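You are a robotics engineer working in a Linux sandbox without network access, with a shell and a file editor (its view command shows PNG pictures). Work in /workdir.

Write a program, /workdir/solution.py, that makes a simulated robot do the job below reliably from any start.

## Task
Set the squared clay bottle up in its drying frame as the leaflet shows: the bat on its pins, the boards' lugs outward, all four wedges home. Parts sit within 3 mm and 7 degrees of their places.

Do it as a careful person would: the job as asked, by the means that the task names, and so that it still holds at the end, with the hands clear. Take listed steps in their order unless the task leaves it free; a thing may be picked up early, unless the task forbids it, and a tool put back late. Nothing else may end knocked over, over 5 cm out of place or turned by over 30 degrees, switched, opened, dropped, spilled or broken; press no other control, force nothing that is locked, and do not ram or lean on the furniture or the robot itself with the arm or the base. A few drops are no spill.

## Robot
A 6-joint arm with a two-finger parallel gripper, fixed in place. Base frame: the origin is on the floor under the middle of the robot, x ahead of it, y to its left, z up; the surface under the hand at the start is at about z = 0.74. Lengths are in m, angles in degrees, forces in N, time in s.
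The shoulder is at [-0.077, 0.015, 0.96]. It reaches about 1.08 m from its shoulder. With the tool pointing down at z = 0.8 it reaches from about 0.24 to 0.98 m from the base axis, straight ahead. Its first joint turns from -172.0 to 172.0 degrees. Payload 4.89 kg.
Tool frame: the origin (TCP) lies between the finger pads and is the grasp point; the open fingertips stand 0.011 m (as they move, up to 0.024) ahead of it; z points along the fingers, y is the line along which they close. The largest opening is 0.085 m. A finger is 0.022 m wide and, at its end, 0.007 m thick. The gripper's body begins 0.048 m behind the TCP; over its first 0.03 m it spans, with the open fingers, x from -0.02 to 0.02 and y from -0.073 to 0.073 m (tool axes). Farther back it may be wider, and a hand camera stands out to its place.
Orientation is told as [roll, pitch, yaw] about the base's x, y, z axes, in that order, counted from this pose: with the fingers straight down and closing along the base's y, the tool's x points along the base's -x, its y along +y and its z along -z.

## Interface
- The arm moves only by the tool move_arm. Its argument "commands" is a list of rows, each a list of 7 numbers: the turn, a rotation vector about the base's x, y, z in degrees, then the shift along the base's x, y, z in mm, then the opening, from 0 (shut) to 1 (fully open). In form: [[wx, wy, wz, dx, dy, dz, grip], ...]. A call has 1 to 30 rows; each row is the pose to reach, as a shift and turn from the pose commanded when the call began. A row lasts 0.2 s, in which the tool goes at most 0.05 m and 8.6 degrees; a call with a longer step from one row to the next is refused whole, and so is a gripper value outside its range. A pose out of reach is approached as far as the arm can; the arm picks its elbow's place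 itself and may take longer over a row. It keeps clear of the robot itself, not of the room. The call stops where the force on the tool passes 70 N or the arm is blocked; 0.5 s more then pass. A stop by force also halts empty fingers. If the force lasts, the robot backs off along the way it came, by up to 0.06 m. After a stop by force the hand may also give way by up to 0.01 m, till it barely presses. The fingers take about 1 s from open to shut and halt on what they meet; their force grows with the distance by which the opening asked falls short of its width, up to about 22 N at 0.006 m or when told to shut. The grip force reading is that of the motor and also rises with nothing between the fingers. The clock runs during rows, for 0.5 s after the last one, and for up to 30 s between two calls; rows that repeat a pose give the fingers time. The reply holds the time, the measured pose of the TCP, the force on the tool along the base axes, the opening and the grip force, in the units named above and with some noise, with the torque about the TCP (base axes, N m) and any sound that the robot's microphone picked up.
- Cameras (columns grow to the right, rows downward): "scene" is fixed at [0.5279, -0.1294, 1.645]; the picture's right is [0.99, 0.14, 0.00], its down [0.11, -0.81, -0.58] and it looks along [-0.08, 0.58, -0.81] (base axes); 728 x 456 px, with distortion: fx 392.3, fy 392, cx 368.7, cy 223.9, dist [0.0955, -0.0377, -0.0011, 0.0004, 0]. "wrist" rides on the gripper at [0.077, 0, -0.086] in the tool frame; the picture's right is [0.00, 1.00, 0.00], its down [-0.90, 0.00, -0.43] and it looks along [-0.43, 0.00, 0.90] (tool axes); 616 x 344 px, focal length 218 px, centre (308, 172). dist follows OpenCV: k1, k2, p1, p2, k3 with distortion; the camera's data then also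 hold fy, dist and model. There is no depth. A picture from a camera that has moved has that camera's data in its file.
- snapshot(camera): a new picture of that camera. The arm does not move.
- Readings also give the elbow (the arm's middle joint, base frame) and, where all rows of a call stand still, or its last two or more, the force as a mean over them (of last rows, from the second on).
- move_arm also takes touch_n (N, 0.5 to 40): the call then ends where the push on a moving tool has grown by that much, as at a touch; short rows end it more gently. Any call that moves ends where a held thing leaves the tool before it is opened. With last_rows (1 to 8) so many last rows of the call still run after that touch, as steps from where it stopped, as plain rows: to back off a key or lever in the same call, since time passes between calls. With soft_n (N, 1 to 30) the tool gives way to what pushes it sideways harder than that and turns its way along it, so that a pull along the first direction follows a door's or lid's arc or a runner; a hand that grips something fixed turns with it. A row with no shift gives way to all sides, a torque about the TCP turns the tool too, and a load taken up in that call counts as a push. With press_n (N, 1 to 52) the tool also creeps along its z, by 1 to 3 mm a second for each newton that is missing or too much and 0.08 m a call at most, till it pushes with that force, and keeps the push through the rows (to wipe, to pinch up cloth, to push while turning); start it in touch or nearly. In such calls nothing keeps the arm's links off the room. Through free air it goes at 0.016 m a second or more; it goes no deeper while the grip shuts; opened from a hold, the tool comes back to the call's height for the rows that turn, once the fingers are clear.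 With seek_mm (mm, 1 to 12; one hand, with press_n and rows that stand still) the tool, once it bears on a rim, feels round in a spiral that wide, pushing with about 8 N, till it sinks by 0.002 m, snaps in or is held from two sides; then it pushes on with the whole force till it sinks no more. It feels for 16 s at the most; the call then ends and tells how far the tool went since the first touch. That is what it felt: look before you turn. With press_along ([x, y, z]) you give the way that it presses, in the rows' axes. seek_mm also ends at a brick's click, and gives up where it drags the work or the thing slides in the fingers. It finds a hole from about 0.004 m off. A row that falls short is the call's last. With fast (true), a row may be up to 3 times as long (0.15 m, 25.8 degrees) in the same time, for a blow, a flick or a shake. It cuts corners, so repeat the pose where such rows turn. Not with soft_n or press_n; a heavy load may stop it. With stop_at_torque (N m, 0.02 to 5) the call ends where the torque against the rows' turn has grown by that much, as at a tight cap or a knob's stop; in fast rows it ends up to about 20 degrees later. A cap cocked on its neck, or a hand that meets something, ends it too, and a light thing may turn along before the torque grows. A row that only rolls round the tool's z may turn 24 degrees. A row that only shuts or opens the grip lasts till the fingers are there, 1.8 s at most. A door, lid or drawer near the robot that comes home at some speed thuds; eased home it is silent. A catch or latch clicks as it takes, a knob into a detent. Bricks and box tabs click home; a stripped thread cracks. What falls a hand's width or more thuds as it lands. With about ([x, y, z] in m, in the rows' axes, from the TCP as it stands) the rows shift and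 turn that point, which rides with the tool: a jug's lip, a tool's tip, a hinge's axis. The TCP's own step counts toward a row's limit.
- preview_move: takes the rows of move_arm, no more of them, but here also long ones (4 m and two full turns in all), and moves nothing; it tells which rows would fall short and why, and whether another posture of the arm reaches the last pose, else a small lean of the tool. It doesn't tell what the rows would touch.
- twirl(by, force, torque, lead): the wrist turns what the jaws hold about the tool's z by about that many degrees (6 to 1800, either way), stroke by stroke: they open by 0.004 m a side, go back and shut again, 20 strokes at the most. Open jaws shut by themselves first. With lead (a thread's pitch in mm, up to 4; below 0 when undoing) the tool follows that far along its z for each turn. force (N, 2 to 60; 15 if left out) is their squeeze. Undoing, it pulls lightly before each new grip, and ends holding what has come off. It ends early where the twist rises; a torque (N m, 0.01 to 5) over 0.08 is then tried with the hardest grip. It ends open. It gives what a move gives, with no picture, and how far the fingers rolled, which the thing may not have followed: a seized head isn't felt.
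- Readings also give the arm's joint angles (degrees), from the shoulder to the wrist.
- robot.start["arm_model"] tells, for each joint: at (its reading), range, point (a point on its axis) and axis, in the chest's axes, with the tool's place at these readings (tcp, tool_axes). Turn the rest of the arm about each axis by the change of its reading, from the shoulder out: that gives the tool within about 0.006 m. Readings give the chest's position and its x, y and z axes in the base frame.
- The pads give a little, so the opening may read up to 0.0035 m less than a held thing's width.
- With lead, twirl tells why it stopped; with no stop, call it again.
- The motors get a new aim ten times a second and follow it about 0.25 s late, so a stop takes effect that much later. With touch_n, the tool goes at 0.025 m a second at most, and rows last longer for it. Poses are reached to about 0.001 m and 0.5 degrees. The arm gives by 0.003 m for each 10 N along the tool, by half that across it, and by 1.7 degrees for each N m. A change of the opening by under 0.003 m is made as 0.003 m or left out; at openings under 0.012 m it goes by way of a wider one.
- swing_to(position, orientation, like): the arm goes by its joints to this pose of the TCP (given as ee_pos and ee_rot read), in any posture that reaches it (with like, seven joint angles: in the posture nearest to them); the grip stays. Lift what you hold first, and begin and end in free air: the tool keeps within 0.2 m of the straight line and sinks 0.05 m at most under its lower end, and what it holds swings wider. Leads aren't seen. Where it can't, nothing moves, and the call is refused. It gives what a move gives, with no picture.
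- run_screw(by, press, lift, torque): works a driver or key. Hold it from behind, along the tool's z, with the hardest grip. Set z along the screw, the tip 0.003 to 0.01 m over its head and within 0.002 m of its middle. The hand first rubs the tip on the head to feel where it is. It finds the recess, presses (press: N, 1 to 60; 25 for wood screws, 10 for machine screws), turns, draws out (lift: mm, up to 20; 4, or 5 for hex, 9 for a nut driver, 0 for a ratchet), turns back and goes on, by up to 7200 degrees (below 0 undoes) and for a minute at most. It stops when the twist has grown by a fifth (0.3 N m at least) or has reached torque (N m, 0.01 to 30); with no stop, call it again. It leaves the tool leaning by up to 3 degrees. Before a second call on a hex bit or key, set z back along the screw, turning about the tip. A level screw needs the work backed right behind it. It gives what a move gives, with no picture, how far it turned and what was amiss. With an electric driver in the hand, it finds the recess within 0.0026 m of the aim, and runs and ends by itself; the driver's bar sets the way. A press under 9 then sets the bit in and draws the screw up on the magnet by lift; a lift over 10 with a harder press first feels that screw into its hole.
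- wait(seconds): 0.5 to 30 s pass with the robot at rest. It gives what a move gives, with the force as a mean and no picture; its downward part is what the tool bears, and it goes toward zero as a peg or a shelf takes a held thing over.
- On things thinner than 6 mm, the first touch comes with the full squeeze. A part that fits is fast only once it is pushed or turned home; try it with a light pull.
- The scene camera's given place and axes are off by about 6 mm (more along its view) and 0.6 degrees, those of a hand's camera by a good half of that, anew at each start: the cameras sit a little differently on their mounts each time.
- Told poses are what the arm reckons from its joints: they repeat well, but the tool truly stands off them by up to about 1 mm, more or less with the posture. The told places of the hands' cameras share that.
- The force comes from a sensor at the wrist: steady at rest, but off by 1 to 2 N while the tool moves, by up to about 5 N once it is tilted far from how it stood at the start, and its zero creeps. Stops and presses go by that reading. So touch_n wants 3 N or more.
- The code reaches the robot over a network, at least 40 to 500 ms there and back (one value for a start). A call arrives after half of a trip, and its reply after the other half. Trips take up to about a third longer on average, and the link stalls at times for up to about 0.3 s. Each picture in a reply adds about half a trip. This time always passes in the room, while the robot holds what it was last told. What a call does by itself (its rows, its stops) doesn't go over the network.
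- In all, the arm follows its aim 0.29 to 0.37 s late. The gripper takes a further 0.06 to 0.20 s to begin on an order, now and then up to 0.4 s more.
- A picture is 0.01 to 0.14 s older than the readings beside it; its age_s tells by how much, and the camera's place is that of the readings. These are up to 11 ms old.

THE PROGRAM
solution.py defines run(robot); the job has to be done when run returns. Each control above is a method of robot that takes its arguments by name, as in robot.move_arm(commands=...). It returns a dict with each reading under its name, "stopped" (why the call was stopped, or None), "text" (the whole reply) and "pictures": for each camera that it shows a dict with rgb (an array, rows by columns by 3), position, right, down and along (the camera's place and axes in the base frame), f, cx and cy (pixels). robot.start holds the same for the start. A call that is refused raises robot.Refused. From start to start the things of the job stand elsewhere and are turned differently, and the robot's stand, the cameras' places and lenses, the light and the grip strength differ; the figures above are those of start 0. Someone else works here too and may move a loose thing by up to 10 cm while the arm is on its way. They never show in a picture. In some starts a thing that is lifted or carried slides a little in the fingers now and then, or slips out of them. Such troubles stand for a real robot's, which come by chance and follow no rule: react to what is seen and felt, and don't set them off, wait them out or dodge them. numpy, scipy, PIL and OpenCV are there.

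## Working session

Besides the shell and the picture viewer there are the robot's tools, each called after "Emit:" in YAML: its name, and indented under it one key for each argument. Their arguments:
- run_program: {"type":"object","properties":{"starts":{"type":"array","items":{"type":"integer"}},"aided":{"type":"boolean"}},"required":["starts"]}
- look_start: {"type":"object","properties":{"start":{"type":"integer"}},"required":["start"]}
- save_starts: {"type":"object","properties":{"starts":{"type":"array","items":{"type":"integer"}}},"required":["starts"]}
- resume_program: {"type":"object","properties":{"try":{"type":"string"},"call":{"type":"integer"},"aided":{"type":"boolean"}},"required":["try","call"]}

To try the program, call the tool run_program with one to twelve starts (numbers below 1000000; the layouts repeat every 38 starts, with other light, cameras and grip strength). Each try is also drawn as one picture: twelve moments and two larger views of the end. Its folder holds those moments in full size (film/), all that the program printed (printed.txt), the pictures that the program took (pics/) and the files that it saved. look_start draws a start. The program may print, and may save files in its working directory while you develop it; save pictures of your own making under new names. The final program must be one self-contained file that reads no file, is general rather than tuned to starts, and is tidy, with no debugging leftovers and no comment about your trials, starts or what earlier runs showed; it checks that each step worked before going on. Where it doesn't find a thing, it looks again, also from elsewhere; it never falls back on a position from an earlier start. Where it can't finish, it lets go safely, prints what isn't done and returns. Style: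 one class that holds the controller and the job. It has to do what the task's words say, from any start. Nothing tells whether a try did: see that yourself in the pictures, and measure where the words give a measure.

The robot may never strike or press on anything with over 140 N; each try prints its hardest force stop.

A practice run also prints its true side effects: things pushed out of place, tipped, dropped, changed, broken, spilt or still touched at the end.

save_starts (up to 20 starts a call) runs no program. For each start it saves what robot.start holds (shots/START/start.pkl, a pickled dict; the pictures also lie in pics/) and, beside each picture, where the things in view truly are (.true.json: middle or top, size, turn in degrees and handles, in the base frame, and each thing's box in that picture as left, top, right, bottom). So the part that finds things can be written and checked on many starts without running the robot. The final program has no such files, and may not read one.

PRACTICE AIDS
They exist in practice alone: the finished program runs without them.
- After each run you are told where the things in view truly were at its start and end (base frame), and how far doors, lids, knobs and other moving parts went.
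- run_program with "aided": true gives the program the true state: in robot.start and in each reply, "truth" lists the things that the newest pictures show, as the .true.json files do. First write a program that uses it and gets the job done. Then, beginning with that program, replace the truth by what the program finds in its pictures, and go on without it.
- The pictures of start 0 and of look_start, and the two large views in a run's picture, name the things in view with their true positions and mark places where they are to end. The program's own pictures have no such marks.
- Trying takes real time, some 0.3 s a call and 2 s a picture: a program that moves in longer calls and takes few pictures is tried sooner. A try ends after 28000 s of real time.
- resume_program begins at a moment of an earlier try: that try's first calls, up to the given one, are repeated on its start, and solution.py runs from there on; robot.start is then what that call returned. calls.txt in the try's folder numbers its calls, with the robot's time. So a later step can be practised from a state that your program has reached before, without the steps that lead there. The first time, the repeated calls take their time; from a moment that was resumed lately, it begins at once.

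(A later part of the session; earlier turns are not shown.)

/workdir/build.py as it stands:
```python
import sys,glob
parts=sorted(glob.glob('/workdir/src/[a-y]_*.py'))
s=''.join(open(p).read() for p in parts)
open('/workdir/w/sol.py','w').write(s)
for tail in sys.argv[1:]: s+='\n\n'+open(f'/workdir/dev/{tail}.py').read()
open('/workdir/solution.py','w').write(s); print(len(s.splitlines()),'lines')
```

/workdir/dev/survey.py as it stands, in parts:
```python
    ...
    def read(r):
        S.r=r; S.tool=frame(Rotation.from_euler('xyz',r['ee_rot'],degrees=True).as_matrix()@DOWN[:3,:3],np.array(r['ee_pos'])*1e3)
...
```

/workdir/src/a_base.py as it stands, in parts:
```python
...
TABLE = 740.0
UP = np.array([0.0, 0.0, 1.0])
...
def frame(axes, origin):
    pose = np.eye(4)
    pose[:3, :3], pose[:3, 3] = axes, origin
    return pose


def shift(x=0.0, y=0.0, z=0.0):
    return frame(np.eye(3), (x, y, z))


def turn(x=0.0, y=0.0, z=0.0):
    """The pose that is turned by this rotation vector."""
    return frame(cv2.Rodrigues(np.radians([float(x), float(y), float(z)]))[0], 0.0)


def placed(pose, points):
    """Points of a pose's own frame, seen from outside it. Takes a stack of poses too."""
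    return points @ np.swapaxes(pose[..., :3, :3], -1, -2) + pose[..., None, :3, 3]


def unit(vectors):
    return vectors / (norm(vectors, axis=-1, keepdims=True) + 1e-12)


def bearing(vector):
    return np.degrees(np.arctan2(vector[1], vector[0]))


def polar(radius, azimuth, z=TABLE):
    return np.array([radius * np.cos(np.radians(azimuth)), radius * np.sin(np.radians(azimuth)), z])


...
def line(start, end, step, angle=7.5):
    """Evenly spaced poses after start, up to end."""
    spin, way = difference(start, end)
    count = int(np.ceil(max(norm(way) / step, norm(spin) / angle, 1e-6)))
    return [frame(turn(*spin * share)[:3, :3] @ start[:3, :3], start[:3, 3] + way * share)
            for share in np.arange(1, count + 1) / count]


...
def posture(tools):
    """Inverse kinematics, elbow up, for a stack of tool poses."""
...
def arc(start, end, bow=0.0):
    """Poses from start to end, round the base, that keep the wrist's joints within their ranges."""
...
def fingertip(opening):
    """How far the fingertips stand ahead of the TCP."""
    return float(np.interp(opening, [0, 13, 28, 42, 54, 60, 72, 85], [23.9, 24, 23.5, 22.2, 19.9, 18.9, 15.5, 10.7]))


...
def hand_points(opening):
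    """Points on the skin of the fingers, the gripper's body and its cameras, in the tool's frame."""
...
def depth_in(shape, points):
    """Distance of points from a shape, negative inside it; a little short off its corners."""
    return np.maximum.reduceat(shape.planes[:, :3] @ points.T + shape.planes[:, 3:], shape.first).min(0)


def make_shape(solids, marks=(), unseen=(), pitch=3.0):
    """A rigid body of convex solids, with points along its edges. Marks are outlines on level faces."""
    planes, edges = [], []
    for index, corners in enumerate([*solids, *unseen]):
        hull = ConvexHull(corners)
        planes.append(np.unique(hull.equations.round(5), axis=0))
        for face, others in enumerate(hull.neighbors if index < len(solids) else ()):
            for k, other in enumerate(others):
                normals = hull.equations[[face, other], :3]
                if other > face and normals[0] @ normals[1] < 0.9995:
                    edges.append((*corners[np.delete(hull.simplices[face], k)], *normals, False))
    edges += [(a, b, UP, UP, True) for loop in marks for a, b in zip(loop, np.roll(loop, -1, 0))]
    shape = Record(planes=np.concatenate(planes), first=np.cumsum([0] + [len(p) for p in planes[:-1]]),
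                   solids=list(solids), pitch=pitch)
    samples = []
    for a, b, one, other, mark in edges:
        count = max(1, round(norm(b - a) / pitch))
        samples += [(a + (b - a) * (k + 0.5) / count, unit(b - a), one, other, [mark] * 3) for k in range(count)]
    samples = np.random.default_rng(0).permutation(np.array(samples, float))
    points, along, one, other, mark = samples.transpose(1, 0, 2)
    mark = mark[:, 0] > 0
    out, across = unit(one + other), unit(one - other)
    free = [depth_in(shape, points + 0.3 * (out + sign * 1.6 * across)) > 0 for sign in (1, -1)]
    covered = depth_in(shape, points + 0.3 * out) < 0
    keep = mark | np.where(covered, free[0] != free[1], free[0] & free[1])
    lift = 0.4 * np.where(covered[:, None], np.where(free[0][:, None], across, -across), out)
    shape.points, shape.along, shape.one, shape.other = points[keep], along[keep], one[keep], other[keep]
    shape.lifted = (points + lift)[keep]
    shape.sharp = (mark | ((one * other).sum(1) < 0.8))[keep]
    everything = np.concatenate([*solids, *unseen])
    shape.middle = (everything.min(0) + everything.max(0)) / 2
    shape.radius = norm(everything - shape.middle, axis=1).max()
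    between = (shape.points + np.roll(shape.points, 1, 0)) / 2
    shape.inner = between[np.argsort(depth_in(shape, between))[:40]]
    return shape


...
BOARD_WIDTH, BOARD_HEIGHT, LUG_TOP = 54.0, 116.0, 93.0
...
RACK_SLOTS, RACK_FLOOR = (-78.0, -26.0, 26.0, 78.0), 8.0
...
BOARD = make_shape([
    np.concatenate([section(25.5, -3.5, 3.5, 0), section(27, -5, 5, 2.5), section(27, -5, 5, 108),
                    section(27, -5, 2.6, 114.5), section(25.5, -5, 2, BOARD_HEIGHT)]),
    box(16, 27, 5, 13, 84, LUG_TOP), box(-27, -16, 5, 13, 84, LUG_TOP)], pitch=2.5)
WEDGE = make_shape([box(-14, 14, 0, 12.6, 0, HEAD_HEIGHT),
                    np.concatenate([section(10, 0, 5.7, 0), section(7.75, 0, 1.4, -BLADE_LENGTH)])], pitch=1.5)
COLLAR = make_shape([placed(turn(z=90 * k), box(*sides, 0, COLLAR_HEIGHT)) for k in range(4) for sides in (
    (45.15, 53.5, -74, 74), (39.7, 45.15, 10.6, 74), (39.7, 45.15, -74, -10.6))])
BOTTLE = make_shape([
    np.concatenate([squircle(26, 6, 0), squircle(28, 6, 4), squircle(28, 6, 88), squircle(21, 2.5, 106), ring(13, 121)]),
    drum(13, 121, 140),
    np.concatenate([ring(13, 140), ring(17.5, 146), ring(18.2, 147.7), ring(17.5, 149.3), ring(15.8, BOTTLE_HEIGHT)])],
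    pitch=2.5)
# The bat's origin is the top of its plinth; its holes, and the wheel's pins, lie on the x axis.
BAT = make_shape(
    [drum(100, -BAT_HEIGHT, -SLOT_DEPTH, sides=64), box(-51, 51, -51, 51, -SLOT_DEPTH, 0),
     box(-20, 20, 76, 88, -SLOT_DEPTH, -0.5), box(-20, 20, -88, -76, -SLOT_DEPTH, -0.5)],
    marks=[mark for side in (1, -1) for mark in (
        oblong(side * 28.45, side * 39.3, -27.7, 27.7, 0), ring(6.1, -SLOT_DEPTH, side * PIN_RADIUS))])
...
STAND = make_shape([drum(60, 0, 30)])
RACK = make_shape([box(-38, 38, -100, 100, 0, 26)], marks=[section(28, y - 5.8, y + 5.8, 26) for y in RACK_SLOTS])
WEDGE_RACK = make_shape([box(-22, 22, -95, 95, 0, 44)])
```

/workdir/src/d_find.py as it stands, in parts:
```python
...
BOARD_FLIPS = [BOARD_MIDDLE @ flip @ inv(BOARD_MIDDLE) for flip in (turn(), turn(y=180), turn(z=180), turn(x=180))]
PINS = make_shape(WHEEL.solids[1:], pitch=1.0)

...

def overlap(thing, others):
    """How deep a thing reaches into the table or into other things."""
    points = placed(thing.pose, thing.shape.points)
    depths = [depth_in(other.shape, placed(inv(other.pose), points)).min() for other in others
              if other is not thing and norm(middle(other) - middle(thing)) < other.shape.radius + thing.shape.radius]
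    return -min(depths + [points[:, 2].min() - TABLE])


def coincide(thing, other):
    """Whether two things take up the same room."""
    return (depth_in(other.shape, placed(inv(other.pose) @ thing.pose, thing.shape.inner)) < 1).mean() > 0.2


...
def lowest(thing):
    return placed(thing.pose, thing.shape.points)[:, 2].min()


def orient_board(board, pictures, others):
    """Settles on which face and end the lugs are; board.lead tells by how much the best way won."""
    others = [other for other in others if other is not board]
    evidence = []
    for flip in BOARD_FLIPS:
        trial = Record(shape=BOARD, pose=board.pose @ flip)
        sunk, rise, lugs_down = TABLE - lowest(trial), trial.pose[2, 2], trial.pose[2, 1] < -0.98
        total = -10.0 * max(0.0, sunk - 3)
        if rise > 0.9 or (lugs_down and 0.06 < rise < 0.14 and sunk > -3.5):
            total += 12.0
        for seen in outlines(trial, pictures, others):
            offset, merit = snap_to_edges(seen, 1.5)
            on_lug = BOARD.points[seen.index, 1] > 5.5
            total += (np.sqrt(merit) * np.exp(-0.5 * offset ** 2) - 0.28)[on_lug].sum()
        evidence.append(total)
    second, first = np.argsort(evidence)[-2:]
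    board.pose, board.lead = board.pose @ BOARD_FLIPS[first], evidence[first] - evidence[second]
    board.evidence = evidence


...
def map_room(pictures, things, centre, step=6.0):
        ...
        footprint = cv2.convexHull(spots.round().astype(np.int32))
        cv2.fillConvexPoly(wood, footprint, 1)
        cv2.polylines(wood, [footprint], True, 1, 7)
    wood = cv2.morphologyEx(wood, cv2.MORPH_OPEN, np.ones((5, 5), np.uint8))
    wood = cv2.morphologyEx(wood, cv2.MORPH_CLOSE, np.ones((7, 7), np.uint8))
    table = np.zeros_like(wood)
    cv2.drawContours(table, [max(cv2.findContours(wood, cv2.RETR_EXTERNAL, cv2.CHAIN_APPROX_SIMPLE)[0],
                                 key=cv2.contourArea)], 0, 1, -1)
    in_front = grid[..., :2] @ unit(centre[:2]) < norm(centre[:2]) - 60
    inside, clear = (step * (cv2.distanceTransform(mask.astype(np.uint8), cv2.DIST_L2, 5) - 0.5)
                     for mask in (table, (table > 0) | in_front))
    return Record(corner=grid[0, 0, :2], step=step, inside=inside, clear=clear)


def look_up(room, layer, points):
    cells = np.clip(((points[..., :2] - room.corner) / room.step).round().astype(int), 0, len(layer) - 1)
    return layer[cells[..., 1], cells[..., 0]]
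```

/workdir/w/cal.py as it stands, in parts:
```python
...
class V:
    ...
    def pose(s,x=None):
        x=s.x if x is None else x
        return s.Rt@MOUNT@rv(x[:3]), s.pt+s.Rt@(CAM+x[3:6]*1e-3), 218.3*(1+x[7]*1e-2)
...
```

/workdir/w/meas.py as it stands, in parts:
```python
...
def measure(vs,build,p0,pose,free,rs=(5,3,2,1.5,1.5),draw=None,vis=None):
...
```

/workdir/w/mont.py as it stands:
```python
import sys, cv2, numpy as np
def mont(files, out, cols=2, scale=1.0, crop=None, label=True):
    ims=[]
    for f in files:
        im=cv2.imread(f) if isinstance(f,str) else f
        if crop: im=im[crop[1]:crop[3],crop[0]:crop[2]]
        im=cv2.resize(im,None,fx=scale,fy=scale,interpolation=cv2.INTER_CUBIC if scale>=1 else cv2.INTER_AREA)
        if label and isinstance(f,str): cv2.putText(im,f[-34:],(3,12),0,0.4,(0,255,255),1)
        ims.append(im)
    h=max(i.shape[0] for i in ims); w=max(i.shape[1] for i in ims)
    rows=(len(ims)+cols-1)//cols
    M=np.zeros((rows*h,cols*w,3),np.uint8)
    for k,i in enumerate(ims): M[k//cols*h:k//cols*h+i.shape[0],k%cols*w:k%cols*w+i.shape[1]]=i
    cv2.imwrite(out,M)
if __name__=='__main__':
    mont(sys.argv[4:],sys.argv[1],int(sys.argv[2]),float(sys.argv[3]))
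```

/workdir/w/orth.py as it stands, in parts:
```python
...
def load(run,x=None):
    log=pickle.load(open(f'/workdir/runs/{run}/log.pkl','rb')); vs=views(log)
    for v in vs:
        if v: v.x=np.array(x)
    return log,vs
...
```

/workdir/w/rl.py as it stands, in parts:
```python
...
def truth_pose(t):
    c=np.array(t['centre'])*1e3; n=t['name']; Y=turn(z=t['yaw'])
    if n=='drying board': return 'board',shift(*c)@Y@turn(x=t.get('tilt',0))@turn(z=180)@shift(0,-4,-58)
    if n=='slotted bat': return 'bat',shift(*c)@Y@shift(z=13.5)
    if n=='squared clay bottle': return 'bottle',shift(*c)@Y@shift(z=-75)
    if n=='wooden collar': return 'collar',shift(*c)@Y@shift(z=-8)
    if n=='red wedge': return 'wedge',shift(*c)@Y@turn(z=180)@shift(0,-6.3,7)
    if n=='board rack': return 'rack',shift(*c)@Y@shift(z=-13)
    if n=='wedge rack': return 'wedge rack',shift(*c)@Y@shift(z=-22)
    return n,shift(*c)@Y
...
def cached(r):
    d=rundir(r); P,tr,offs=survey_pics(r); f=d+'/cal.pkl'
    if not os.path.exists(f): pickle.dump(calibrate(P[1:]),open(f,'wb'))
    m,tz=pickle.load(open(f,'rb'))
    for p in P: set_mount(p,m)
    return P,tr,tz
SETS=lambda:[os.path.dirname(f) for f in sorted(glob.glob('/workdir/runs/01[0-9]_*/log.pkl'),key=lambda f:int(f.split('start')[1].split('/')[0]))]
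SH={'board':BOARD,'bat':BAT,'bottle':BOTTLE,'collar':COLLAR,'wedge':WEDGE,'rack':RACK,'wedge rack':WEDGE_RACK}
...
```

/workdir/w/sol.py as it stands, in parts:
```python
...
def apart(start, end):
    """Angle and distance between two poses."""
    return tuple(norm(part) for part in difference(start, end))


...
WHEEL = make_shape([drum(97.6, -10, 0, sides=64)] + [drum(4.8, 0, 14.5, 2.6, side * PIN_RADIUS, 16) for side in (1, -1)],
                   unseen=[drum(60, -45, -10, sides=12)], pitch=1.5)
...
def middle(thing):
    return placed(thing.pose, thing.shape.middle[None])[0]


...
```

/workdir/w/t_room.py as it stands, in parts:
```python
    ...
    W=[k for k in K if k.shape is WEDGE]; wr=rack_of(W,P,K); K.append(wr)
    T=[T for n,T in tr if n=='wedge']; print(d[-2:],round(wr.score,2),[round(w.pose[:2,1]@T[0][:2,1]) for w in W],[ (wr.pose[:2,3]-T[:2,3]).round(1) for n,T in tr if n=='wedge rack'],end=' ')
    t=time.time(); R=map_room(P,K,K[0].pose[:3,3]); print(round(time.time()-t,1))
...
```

```bash
cd /workdir && python - <<'E'
import re
p='src/a_base.py'; s=open(p).read()
s=s.replace('''    shape.middle = (everything.min(0) + everything.max(0)) / 2
''','''    shape.low, shape.high = everything.min(0), everything.max(0)
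    shape.middle = (shape.low + shape.high) / 2
''')
open(p,'w').write(s)
p='src/d_find.py'; s=open(p).read()
s=s.replace("    board.evidence = evidence\n","")
a=s.index("def overlap("); b=s.index("def coincide(")
s=s[:a]+s[b:]
a=s.index("    in_front = grid"); b=s.index("def look_up")
s=s[:a]+'''    table = cv2.morphologyEx(table, cv2.MORPH_OPEN, cv2.getStructuringElement(cv2.MORPH_ELLIPSE, (25, 25))) > 0
    in_front = grid[..., :2] @ unit(centre[:2]) < norm(centre[:2]) - 60

    def signed(mask):
        within, without = (cv2.distanceTransform(side.astype(np.uint8), cv2.DIST_L2, 5) for side in (mask, ~mask))
        return step * np.where(mask, within - 0.5, 0.5 - without)
    return Record(corner=grid[0, 0, :2], step=step, inside=signed(table), clear=signed(table | in_front))


'''+s[b:]
open(p,'w').write(s)
E
cat > src/e_plan.py <<'E'


# ---------------------------------------------------------------- room to move

FAR, TALLEST, ARM_RADIUS = 40.0, 290.0, 56.0


def gaps(points, things, room=None, reach=FAR):
    """Distances of points from the nearest thing and, given a room, from what stands round the bare table."""
    flat = points.reshape(-1, 3)
    least = np.full(len(flat), reach)
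    low = np.flatnonzero(flat[:, 2] < TABLE + TALLEST + reach)
    spots = flat[low]
    if room is not None:
        height = spots[:, 2] - TABLE
        aside = look_up(room, room.clear, spots) + 10 + 0.25 * height
        least[low] = np.minimum(reach, np.maximum(aside, height - TALLEST))
    for thing in things:
        near = np.flatnonzero(((spots - middle(thing)) ** 2).sum(1) < (thing.shape.radius + reach) ** 2)
        local = placed(inv(thing.pose), spots[near])
        boxed = ((local > thing.shape.low - reach) & (local < thing.shape.high + reach)).all(1)
        if boxed.any():
            index = low[near[boxed]]
            least[index] = np.minimum(least[index], depth_in(thing.shape, local[boxed]))
    return least.reshape(points.shape[:-1])


def leeway(tools, opening, things, room, load=None):
    """For each tool pose: the joints' slack, the gap to all around, and the height above the table.
    load holds the points of a carried thing, in the tool's frame."""
    tools = np.asarray(tools)
    arm = posture(tools)
    found = Record(slack=arm.slack.reshape(tools.shape[:-2]), gap=np.full(tools.shape[:-2], -FAR),
                   height=np.zeros(tools.shape[:-2]))
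    reached = found.slack > 0
    if reached.any():
        skin = hand_points(round(opening))
        points = placed(tools[reached], skin if load is None else np.concatenate([skin, load]))
        spine = arm.spine[reached.ravel()]
        arm_gap = np.minimum(gaps(spine, things, room, FAR + ARM_RADIUS), spine[..., 2] - TABLE).min(1) - ARM_RADIUS
        found.gap[reached] = np.minimum(gaps(points, things, room).min(1), arm_gap)
        found.height[reached] = points[..., 2].min(1) - TABLE
    return found


def skin_of(shape, pose):
    return placed(pose, shape.points[:260])


def raised(tool, z):
    """The tool at this height, drawn in as far as the arm's reach asks."""
    poses = [frame(tool[:3, :3], polar(norm(tool[:2, 3]) - pull, bearing(tool[:2, 3]), z)) for pull in range(0, 300, 10)]
    return poses[int(np.argmax(posture(poses).slack > min(4, posture(tool).slack[0] - 0.5)))]


def route(start, end, measure, margin, floor=0.0):
    """The lowest way up, round the base and down that keeps the margin; failing that, the widest; or None."""
    def widths(poses):
        found = measure(poses)
        return np.minimum(found.gap, found.height)

    at_ends = np.minimum(widths([start, end]) - 2, margin)
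    best, best_spare = None, 3.0 - margin
    for rise, bow in product((0, 20, 45, 75, 110, 160, 220), (0, -90, 90)):
        top = max(start[2, 3], end[2, 3], floor) + rise
        up, over = raised(start, top), raised(end, top)
        legs = line(start, up, 12), arc(up, over, bow), line(over, end, 12)
        path = [pose for leg in legs for pose in leg]
        needed = np.repeat([at_ends[0], margin, at_ends[1]], [len(leg) for leg in legs])
        found = widths(path)
        spare = np.where(found > np.minimum(needed, 3.0), found - needed, -np.inf).min()
        if spare >= 0:
            return path
        if spare > best_spare:
            best, best_spare = path, spare
    return best


# ---------------------------------------------------------------- grasps and places

HOVER = 50.0


def grasps(tips, along, closing, width, opening, cost=0.0, roll=0.0):
    """A grasp with the camera on either side. The fingers come along one way, till their middle is at tips.
    They may come rolled; closing then turns the thing square to them."""
    along, closing = np.array(along, float), np.array(closing, float)
    tool = frame(np.stack([np.cross(closing, along), closing, along], 1), tips)
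    return [Record(tool=tool @ turn(z=side) @ shift(z=-fingertip(width)), width=width, opening=opening, cost=cost,
                   reach=tool @ turn(x=roll) @ turn(z=side) @ shift(z=-fingertip(width))) for side in (0, 180)]


def upright_grasps(tips, width, opening, turns):
    """Grasps from straight above that close along x, and their copies turned about the thing's z."""
    return [grasp for spin in (turn(z=angle) for angle in turns)
            for grasp in grasps(spin[:3, :3] @ tips, -UP, spin[:3, 0], width, opening)]


def top_grasps():
    """A standing board by its edges, with the hand a little to the lugs' side."""
    found = []
    for bite, lean, offset in product((20, 15), (0, 9, 18), (5.6, 2)):
        along = turn(x=-lean)[:3, :3] @ -UP
        pair = grasps((0, offset - 0.15 * lean, BOARD_HEIGHT - bite), along, (1, 0, 0), BOARD_WIDTH, 63.0,
                      0.02 * lean + 0.05 * (20 - bite))
        for grasp in pair:
            grasp.cost += 0.8 * (grasp.tool[1, 0] < 0)
        found += pair
    return found


@lru_cache(None)
def side_grasps():
    """A board by its edges, from either face, with the hand leaning towards its top or its foot."""
    found = []
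    for face, lean, spot, bite, roll in product((1, -1), (55, 45, 35, 25, 12, 0, -20, -40), (100, 86, 72, 56, 38, 22),
                                                (15, 11, 8), (0, 7, -7, 13, -13)):
        sine, cosine = np.sin(np.radians(lean)), np.cos(np.radians(lean))
        tips = (0, face * (bite - 5 - 11 * abs(sine)), spot)
        cost = 0.012 * abs(lean - 42) + 0.012 * abs(spot - 80) + 0.09 * (15 - bite) + 0.25 * abs(roll)
        found += grasps(tips, (0, face * cosine, -sine), (1, 0, 0), BOARD_WIDTH, 64.0, cost, roll)
    hand = placed(np.array([grasp.reach for grasp in found]), hand_points(64))
    free = gaps(hand, [Record(shape=BOARD, pose=shift())], reach=5.0).min(1) > 1.5
    return [grasp for grasp, fits in zip(found, free) if fits]


BAT.grasps = upright_grasps((0, 0, -6), 56.9, 60.5, [0])
BOTTLE.grasps = upright_grasps((0, 0, 132), 36.4, 52.0, range(0, 180, 30))
COLLAR.grasps = [grasp for end in (1, -1) for grasp in upright_grasps((46.6, 67 * end, 2.5), 13.8, 25.0, range(0, 360, 90))]
WEDGE.grasps = upright_grasps((0, 11.5, 4), 28.0, 39.0, [0])
BOARD.grasps = top_grasps()


def place(anchor, pose, way, cost=0.0):
    """Where a thing is to go, in the anchor's frame, and the shifts from there at which it pauses on its way in."""
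    return Record(anchor=anchor, pose=pose, way=[shift(*offset) @ pose for offset in way], cost=cost)


def tightness(found):
    """The cost of small gaps and of joints near their limits, along the last axis of what leeway() gives."""
    gap, slack = found.gap.min(-1), found.slack.min(-1)
    cost = 12 / np.maximum(gap, 0.1) + 3 / (np.maximum(slack, 0) + 1)
    return np.where((gap > 1.5) & (found.height.min(-1) > 1.2), cost, np.inf)


def placing_costs(tool, opening, places, things, room):
    """The cost of each place, for a hand that holds the thing at this tool pose in its frame."""
    ways = [[spot.anchor.pose @ pose @ tool for pose in (spot.way[0], spot.way[-1], spot.pose)] for spot in places]
    ways = [way + [way[-1] @ shift(z=-back) for back in (20, HOVER)] for way in ways]
    return tightness(leeway(ways, opening, things, room)) + [spot.cost for spot in places]


def way_out(thing, others, lift):
    """Shifts that take a thing away: straight up, or first out from under whatever is over it. None if neither."""
    points = placed(thing.pose, thing.shape.points[:600])
    over = [other for other in others if other.shape not in (RACK, WEDGE_RACK, STAND, BAT, COLLAR)]
    allowed = min(gaps(points, over).min() - 1.0, 1.0)
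    for reach in (0, 25, 50, 80):
        slides = [polar(reach, azimuth, 3.0) for azimuth in range(0, 360 if reach else 1, 30)]
        ways = [[slide * share for share in (0.2, 0.5, 1)] + [slide + z * UP for z in range(4, 45, 6)] for slide in slides]
        widths = gaps(points + np.array(ways)[:, :, None], over).min((1, 2))
        if widths.max() > allowed:
            slide = slides[widths.argmax()]
            return [slide, slide + lift * UP] if reach else [lift * UP]
    return None


def choose(thing, options, places, things, room, lift):
    """The cheapest grasp and place that the hand has room for, or None."""
    others = [other for other in things if other is not thing]
    out = way_out(thing, others, lift)
    if out is None or not places:
        return None
    tools = thing.pose @ np.array([grasp.reach for grasp in options])
    possible = np.flatnonzero((tools[:, 2, 2] < -0.3) & (posture(tools).slack > 0))
    costs = np.array([grasp.cost for grasp in options])
    best = None
    for batch in np.array_split(possible[np.argsort(costs[possible])], len(possible) // 60 + 1):
        if len(batch) == 0 or (best and costs[batch].min() > best.cost):
            break
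        ways = [[tool @ shift(z=-back) for back in (0, 10, 25, HOVER)] + [shift(*step) @ tool for step in out]
                for tool in tools[batch]]
        taking = costs[batch] + tightness(leeway(ways, options[0].opening, others, room)) + 3.0 * (len(out) - 1)
        for cost, index in sorted(zip(taking, batch)):
            if cost >= (best.cost if best else np.inf):
                break
            totals = cost + placing_costs(options[index].tool, options[index].opening, places, others, room)
            if totals.min() < (best.cost if best else np.inf):
                best = Record(thing=thing, grasp=options[index], place=places[totals.argmin()], out=out, cost=totals.min())
    return best


def rack_places(rack, things):
    """The free slots of the rack, either way round."""
    poses = [shift(0, y, RACK_FLOOR) @ turn(z=way) for y in RACK_SLOTS for way in (0, 180)]
    others = [other for other in things if other is not rack]
    return [place(rack, pose, [(0, 0, 45), (0, 0, 22.5)]) for pose in poses
            if gaps(skin_of(BOARD, rack.pose @ pose), others).min() > 8]
E
python build.py && cat > w/t_plan.py <<'E'
import sys; sys.path.insert(0,'/workdir/w')
from rl import *
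def layout(s):
    T={}
    for f in [f'/workdir/shots/{s}/pics/000_{c}.true.json' for c in ('scene','wrist')]:
        for t in json.load(open(f))['things']: T[(t['name'],tuple(t['centre']))]=t
    K=[]
    for t in T.values():
        n,P=truth_pose(t)
        if n=='board' and t['tilt']==84: P=shift(z=0.4)@P
        if n in SH: K.append(Record(shape=SH[n],pose=P))
    return K
if __name__=='__main__':
  for d in SETS():
    s=int(d.split('start')[1]); K=layout(s); P,tr,tz=cached(d)
    f=d+'/things.pkl'
    if os.path.exists(f):
        E=dict(pickle.load(open(f,'rb'))); print(s,'wheel',E['wheel'][:3,3],'rack',E['rack'][:2,3],'bat',E['bat'][:2,3], 'col',E['collar'][:2,3])
E
python w/t_plan.py; python - <<'E'
import sys; sys.path.insert(0,'/workdir/w')
from t_plan import *
for s in (0,1,3,5,9,10,13,24):
    for t in json.load(open(f'/workdir/shots/{s}/pics/000_scene.true.json'))['things']:
        if t['name']=='drying board': print(s,t['centre'],t['yaw'],t['tilt'],t['foot_top_z'],round(lowest(Record(shape=BOARD,pose=truth_pose(t)[1])),1))
E
```

```text
951 lines
0 wheel [515.88 516.08 784.79] rack [794.89 293.67] bat [379.81 680.52] col [769.74 573.16]
2 wheel [515.99 445.6  784.18] rack [795.06 222.95] bat [443.69 658.07] col [779.1  446.38]
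4 wheel [445.47 445.26 784.26] rack [724.65 222.36] bat [356.65 649.91] col [721.5  484.63]
5 wheel [374.84 516.39 783.75] rack [654.35 293.42] bat [321.18 763.29] col [610.68 561.15]
9 wheel [580.11 -50.59 783.93] rack [ 619.59 -405.68] bat [593.58 169.01] col [ 781.99 -235.67]
10 wheel [579.22   0.05 784.75] rack [ 619.15 -354.36] bat [683.28 210.67] col [ 796.93 -167.12]
11 wheel [587.66 444.9  783.92] rack [866.62 221.7 ] bat [509.22 673.56] col [901.77 460.03]
12 wheel [374.52 516.54 785.11] rack [654.18 294.02] bat [293.22 738.13] col [654.32 553.17]
14 wheel [445.33 446.08 784.  ] rack [725.04 223.26] bat [277.86 560.19] col [690.68 400.74]
15 wheel [410.1  551.59 783.86] rack [689.49 328.74] bat [262.17 703.54] col [689.51 530.91]
18 wheel [445.63 586.43 784.75] rack [724.6  363.37] bat [347.61 844.14] col [671.94 563.66]
19 wheel [515.47 446.24 783.87] rack [795.16 224.08] bat [425.05 643.54] col [711.4 484.1]
0 [0.688, 0.175, 0.757] -147.0 85 [0.74, 0.773] 750.3
0 [0.649, 0.11, 0.746] -68.0 84 [0.732, 0.761] 739.2
0 [0.54, 0.353, 0.746] -25.0 84 [0.732, 0.761] 739.2
0 [0.683, 0.4, 0.746] 72.0 84 [0.732, 0.761] 739.2
1 [0.502, 0.196, 0.746] 108.0 84 [0.732, 0.761] 739.2
1 [0.776, 0.111, 0.746] 104.0 84 [0.732, 0.761] 739.2
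1 [0.854, 0.403, 0.746] 180.0 84 [0.732, 0.761] 739.2
1 [0.923, 0.312, 0.746] -12.0 84 [0.732, 0.761] 739.2
3 [0.373, 0.306, 0.746] 143.0 84 [0.732, 0.761] 739.2
3 [0.488, 0.119, 0.746] 103.0 84 [0.732, 0.761] 739.2
3 [0.397, 0.112, 0.746] -162.0 84 [0.732, 0.761] 739.2
3 [0.673, 0.386, 0.798] -33.0 0 [0.74, 0.856] 740.0
5 [0.543, 0.438, 0.746] 82.0 84 [0.732, 0.761] 739.2
5 [0.408, 0.248, 0.746] 94.0 84 [0.732, 0.761] 739.2
5 [0.455, 0.387, 0.746] -138.0 84 [0.732, 0.761] 739.2
5 [0.527, 0.293, 0.746] -14.0 84 [0.732, 0.761] 739.2
9 [0.801, -0.426, 0.746] -153.0 84 [0.732, 0.761] 739.2
9 [0.599, -0.53, 0.746] -27.0 84 [0.732, 0.761] 739.2
9 [0.468, -0.31, 0.746] 125.0 84 [0.732, 0.761] 739.2
9 [0.622, -0.207, 0.746] 170.0 84 [0.732, 0.761] 739.2
10 [0.395, -0.337, 0.798] 32.0 0 [0.74, 0.856] 740.0
10 [0.468, -0.253, 0.746] 18.0 84 [0.732, 0.761] 739.2
10 [0.467, -0.17, 0.756] 176.0 84 [0.74, 0.773] 749.2
10 [0.606, -0.279, 0.746] -79.0 84 [0.732, 0.761] 739.2
13 [0.751, 0.448, 0.798] -113.0 0 [0.74, 0.856] 740.0
13 [0.643, 0.1, 0.749] 158.0 90 [0.74, 0.758] 740.0
13 [0.352, 0.305, 0.746] -92.0 84 [0.732, 0.761] 739.2
13 [0.475, 0.248, 0.746] -38.0 84 [0.732, 0.761] 739.2
24 [0.465, 0.404, 0.746] 125.0 84 [0.732, 0.761] 739.2
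24 [0.984, 0.445, 0.746] 22.0 84 [0.732, 0.761] 739.2
24 [0.614, 0.329, 0.746] 7.0 84 [0.732, 0.761] 739.2
24 [0.689, 0.471, 0.746] -124.0 84 [0.732, 0.761] 739.2
```

```bash
cd /workdir && cat > w/t_plan2.py <<'E'
import sys; sys.path.insert(0,'/workdir/w')
from t_plan import *
room=Record(corner=np.array([-2000.,-2000]),step=4000.,clear=np.full((2,2),500.),inside=np.full((2,2),500.))
t=time.time(); G=side_grasps(); print(len(G),time.time()-t)
for s in (map(int,sys.argv[1:]) if len(sys.argv)>1 else range(38)):
    K=layout(s); bat=[k for k in K if k.shape is BAT][0]; a=0 if bat.pose[1,3]<300 else 45; R=turn(z=a)
    for k in K:
        if k.shape is BOARD and lowest(k)<740: k.pose=shift(z=740-lowest(k))@k.pose
    racks=[k for k in K if k.shape is RACK]
    if racks: rack=racks[0]; wheel=Record(shape=WHEEL,pose=shift(*rack.pose[:2,3],784.3)@R@shift(-40,355)@turn(z=90)); K+=[wheel]
    else: rack=Record(shape=RACK,pose=shift(*bat.pose[:2,3],740)@R@shift(20,-570)@turn(z=-90))
    K.remove(bat); o=[]; t=time.time(); B=[k for k in K if k.shape is BOARD]
    while B:
        plans=[]
        for b in B:
            if b.pose[2,2]>0.9: p=choose(b,BOARD.grasps,rack_places(rack,[]),K+([] if racks else [rack]),room,45)
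            else:
                p=choose(b,G,rack_places(rack,[k for k in K if k.shape is BOARD and k.pose[2,2]>.9]),K,room,45)
            if p: plans.append(p)
        if not plans: o.append('NONE %s'%[(middle(b).round(),round(bearing(b.pose[:,2])-bearing(middle(b))+180)%360-180) for b in B]); break
        p=min(plans,key=lambda p:p.cost); B=[b for b in B if b is not p.thing]; K=[k for k in K if k is not p.thing]
        g=p.grasp.tool; tip=placed(g,np.array([[0,0,19.9]]))[0]
        o.append('%.1f(l%d s%d r%d%s)'%(p.cost,round(np.degrees(np.arcsin(-g[2,2]))),tip[2],apart(g,p.grasp.reach)[0],' slide' if len(p.out)>1 else ''))
    print(s,round(time.time()-t,1),*o,flush=True)
E
python w/t_plan2.py
```

```text
2718 0.36756348609924316Traceback (most recent call last):
  File "/workdir/w/t_plan2.py", line 18, in <module>
    p=choose(b,G,rack_places(rack,[k for k in K if k.shape is BOARD and k.pose[2,2]>.9]),K,room,45)
  File "/workdir/w/sol.py", line 924, in choose
    out = way_out(thing, others, lift)
  File "/workdir/w/sol.py", line 909, in way_out
    over = [other for other in others if other.shape not in (RACK, WEDGE_RACK, STAND, BAT, COLLAR)]
                                         ^^^^^^^^^^^^^^^^^^^^^^^^^^^^^^^^^^^^^^^^^^^^^^^^^^^^^^^^^
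ValueError: operands could not be broadcast together with shapes (84,4) (282,4) 
```

```bash
cd /workdir && python - <<'E'
p='src/a_base.py'; s=open(p).read()
s=s.replace("def make_shape(solids, marks=(), unseen=(), pitch=3.0):","def make_shape(name, solids, marks=(), unseen=(), pitch=3.0):")
s=s.replace("""    shape = Record(planes=np.concatenate(planes), first=np.cumsum([0] + [len(p) for p in planes[:-1]]),
                   solids=list(solids), pitch=pitch)""","""    shape = Record(name=name, solids=list(solids), pitch=pitch,
                   planes=np.concatenate(planes), first=np.cumsum([0] + [len(p) for p in planes[:-1]]))""")
for k,n in (('BOARD','board'),('WEDGE','wedge'),('COLLAR','collar'),('BOTTLE','bottle'),('WHEEL','wheel'),('STAND','stand'),('RACK','board rack'),('WEDGE_RACK','wedge rack')):
    s=s.replace(f"\n{k} = make_shape(",f'\n{k} = make_shape("{n}", ')
s=s.replace("BAT = make_shape(\n    [drum",'BAT = make_shape(\n    "bat",\n    [drum')
open(p,'w').write(s)
p='src/d_find.py'; s=open(p).read()
s=s.replace("PINS = make_shape(",'PINS = make_shape("pins", ')
open(p,'w').write(s)
p='src/e_plan.py'; s=open(p).read()
s=s.replace("if other.shape not in (RACK, WEDGE_RACK, STAND, BAT, COLLAR)]",'if other.shape.name in ("wheel", "board", "bottle")]')
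open(p,'w').write(s)
E
sed -i 's/K.remove(bat);/K=[k for k in K if k is not bat];/' w/t_plan2.py; python build.py; python w/t_plan2.py
```

```text
952 lines
2718 0.35131287574768066
0 14.5 1.0(l35 s86 r0) 1.1(l35 s86 r0) 0.9(l45 s86 r0) 9.4(l25 s55 r12)
1 4.0 0.9(l45 s86 r0) 0.9(l45 s86 r0) 1.1(l25 s86 r0) 4.1(l25 s55 r6)
2 4.5 1.2(l35 s86 r0) 1.5(l35 s72 r0) 1.7(l25 s86 r0) 1.9(l45 s100 r0)
3 1.8 0.7(l90 s96 r0) 0.8(l45 s86 r0) 0.8(l45 s86 r0) 0.9(l45 s86 r0)
4 6.2 0.8(l90 s96 r0) 1.2(l35 s72 r0) 1.0(l45 s86 r0) 4.3(l45 s100 r0 slide)
5 3.1 1.1(l35 s72 r0) 0.9(l45 s86 r0) 1.2(l45 s100 r0) 2.0(l35 s38 r0)
6 15.9 1.0(l90 s96 r0) 1.3(l25 s72 r0) 3.9(l55 s100 r0) 5.3(l25 s55 r6)
7 4.5 0.9(l45 s86 r0) 1.4(l25 s72 r0) 1.6(l25 s86 r0) 1.6(l25 s86 r0)
8 1.3 0.9(l90 s96 r0) 0.9(l45 s86 r0) 1.0(l90 s96 r0) 0.8(l45 s86 r0)
9 2.0 0.9(l45 s86 r0) 0.9(l45 s86 r0) 1.0(l45 s86 r0) 1.1(l35 s72 r0)
10 4.6 0.9(l45 s86 r0) 1.5(l90 s96 r0) 1.0(l35 s72 r0) 0.8(l45 s86 r0)
11 3.2 0.8(l45 s86 r0) 0.9(l45 s86 r0) 4.6(l25 s38 r6) NONE [(array([997., 300., 749.]), 78)]
12 10.6 0.8(l45 s86 r0) 0.8(l45 s86 r0) 3.4(l25 s55 r0) 4.1(l25 s55 r6)
13 4.4 0.7(l90 s96 r0) 0.9(l45 s86 r0) 1.4(l25 s86 r0) 2.4(l25 s55 r0)
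14 6.7 1.3(l45 s100 r0) 1.5(l45 s72 r0) 4.0(l25 s100 r0) NONE [(array([815., 544., 747.]), -2)]
15 11.9 0.9(l45 s86 r0) 0.9(l45 s86 r0) 4.2(l35 s86 r0 slide) 7.1(l35 s100 r0)
16 5.4 0.8(l90 s96 r0) 1.4(l35 s72 r0) 2.5(l35 s22 r0) 2.7(l45 s86 r7)
17 2.8 1.0(l45 s72 r0) 0.9(l45 s86 r0) 1.0(l45 s86 r0) 1.8(l25 s72 r0)
18 1.2 0.7(l90 s96 r0) 0.8(l45 s86 r0) 0.8(l45 s86 r0) 0.9(l35 s86 r0)
19 1.8 0.8(l90 s96 r0) 1.2(l45 s86 r0) 1.2(l35 s86 r0) 1.3(l25 s86 r0)
20 4.2 0.9(l35 s86 r0) 1.0(l45 s86 r0) 1.3(l25 s72 r0) 1.9(l12 s56 r0)
21 3.2 1.0(l45 s86 r0) 1.1(l35 s72 r0) 1.3(l35 s86 r0) 1.5(l35 s72 r0)
22 6.7 0.7(l90 s96 r0) 0.7(l90 s96 r0) 0.8(l45 s86 r0) 1.4(l25 s72 r0)
23 5.6 0.8(l45 s86 r0) 1.0(l25 s86 r0) 1.2(l35 s86 r0) NONE [(array([842., 330., 749.]), 27)]
24 1.1 0.9(l45 s86 r0) 0.9(l45 s86 r0) 0.8(l45 s86 r0) NONE [(array([984., 445., 747.]), -92)]
25 12.6 1.6(l35 s55 r0) 2.0(l45 s100 r0) 1.2(l25 s86 r0) NONE [(array([589., 267., 747.]), 44)]
26 3.3 0.7(l90 s96 r0) 0.9(l45 s86 r0) 0.9(l45 s86 r0) NONE [(array([940., 358., 747.]), -30)]
27 3.1 0.7(l90 s96 r0) 0.8(l45 s86 r0) 1.7(l25 s100 r0) 0.9(l45 s86 r0)
28 1.6 1.0(l35 s72 r0) 1.0(l35 s86 r0) 1.5(l45 s100 r0) 0.9(l45 s86 r0)
29 5.9 1.4(l35 s72 r0) 1.5(l25 s72 r0) 3.1(l25 s38 r0) NONE [(array([908., 284., 749.]), 51)]
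30 6.8 1.0(l55 s86 r0) 1.1(l55 s86 r0) 1.5(l45 s86 r0) 6.1(l35 s100 r12)
31 3.0 0.8(l45 s86 r0) 0.9(l45 s86 r0) 1.0(l35 s86 r0) 1.6(l25 s86 r0)
32 6.7 0.9(l45 s86 r0) 0.9(l35 s86 r0) 1.2(l25 s72 r0) NONE [(array([754., 411., 752.]), 10)]
33 4.4 0.9(l45 s86 r0) 1.2(l35 s72 r0) 1.7(l25 s86 r0) 1.9(l25 s72 r0)
34 3.8 1.0(l45 s86 r0) 1.6(l25 s100 r0) 0.9(l45 s86 r0) 2.0(l25 s86 r0)
35 5.4 0.9(l35 s86 r0) 1.4(l45 s86 r0) 2.3(l25 s100 r0) 3.2(l25 s38 r0)
36 3.6 1.5(l25 s72 r0) 1.5(l25 s72 r0) 1.6(l35 s86 r0) NONE [(array([957., 408., 747.]), -15)]
37 6.4 0.7(l90 s96 r0) 1.5(l25 s100 r0) 2.6(l25 s55 r0) 3.2(l25 s55 r0)
```

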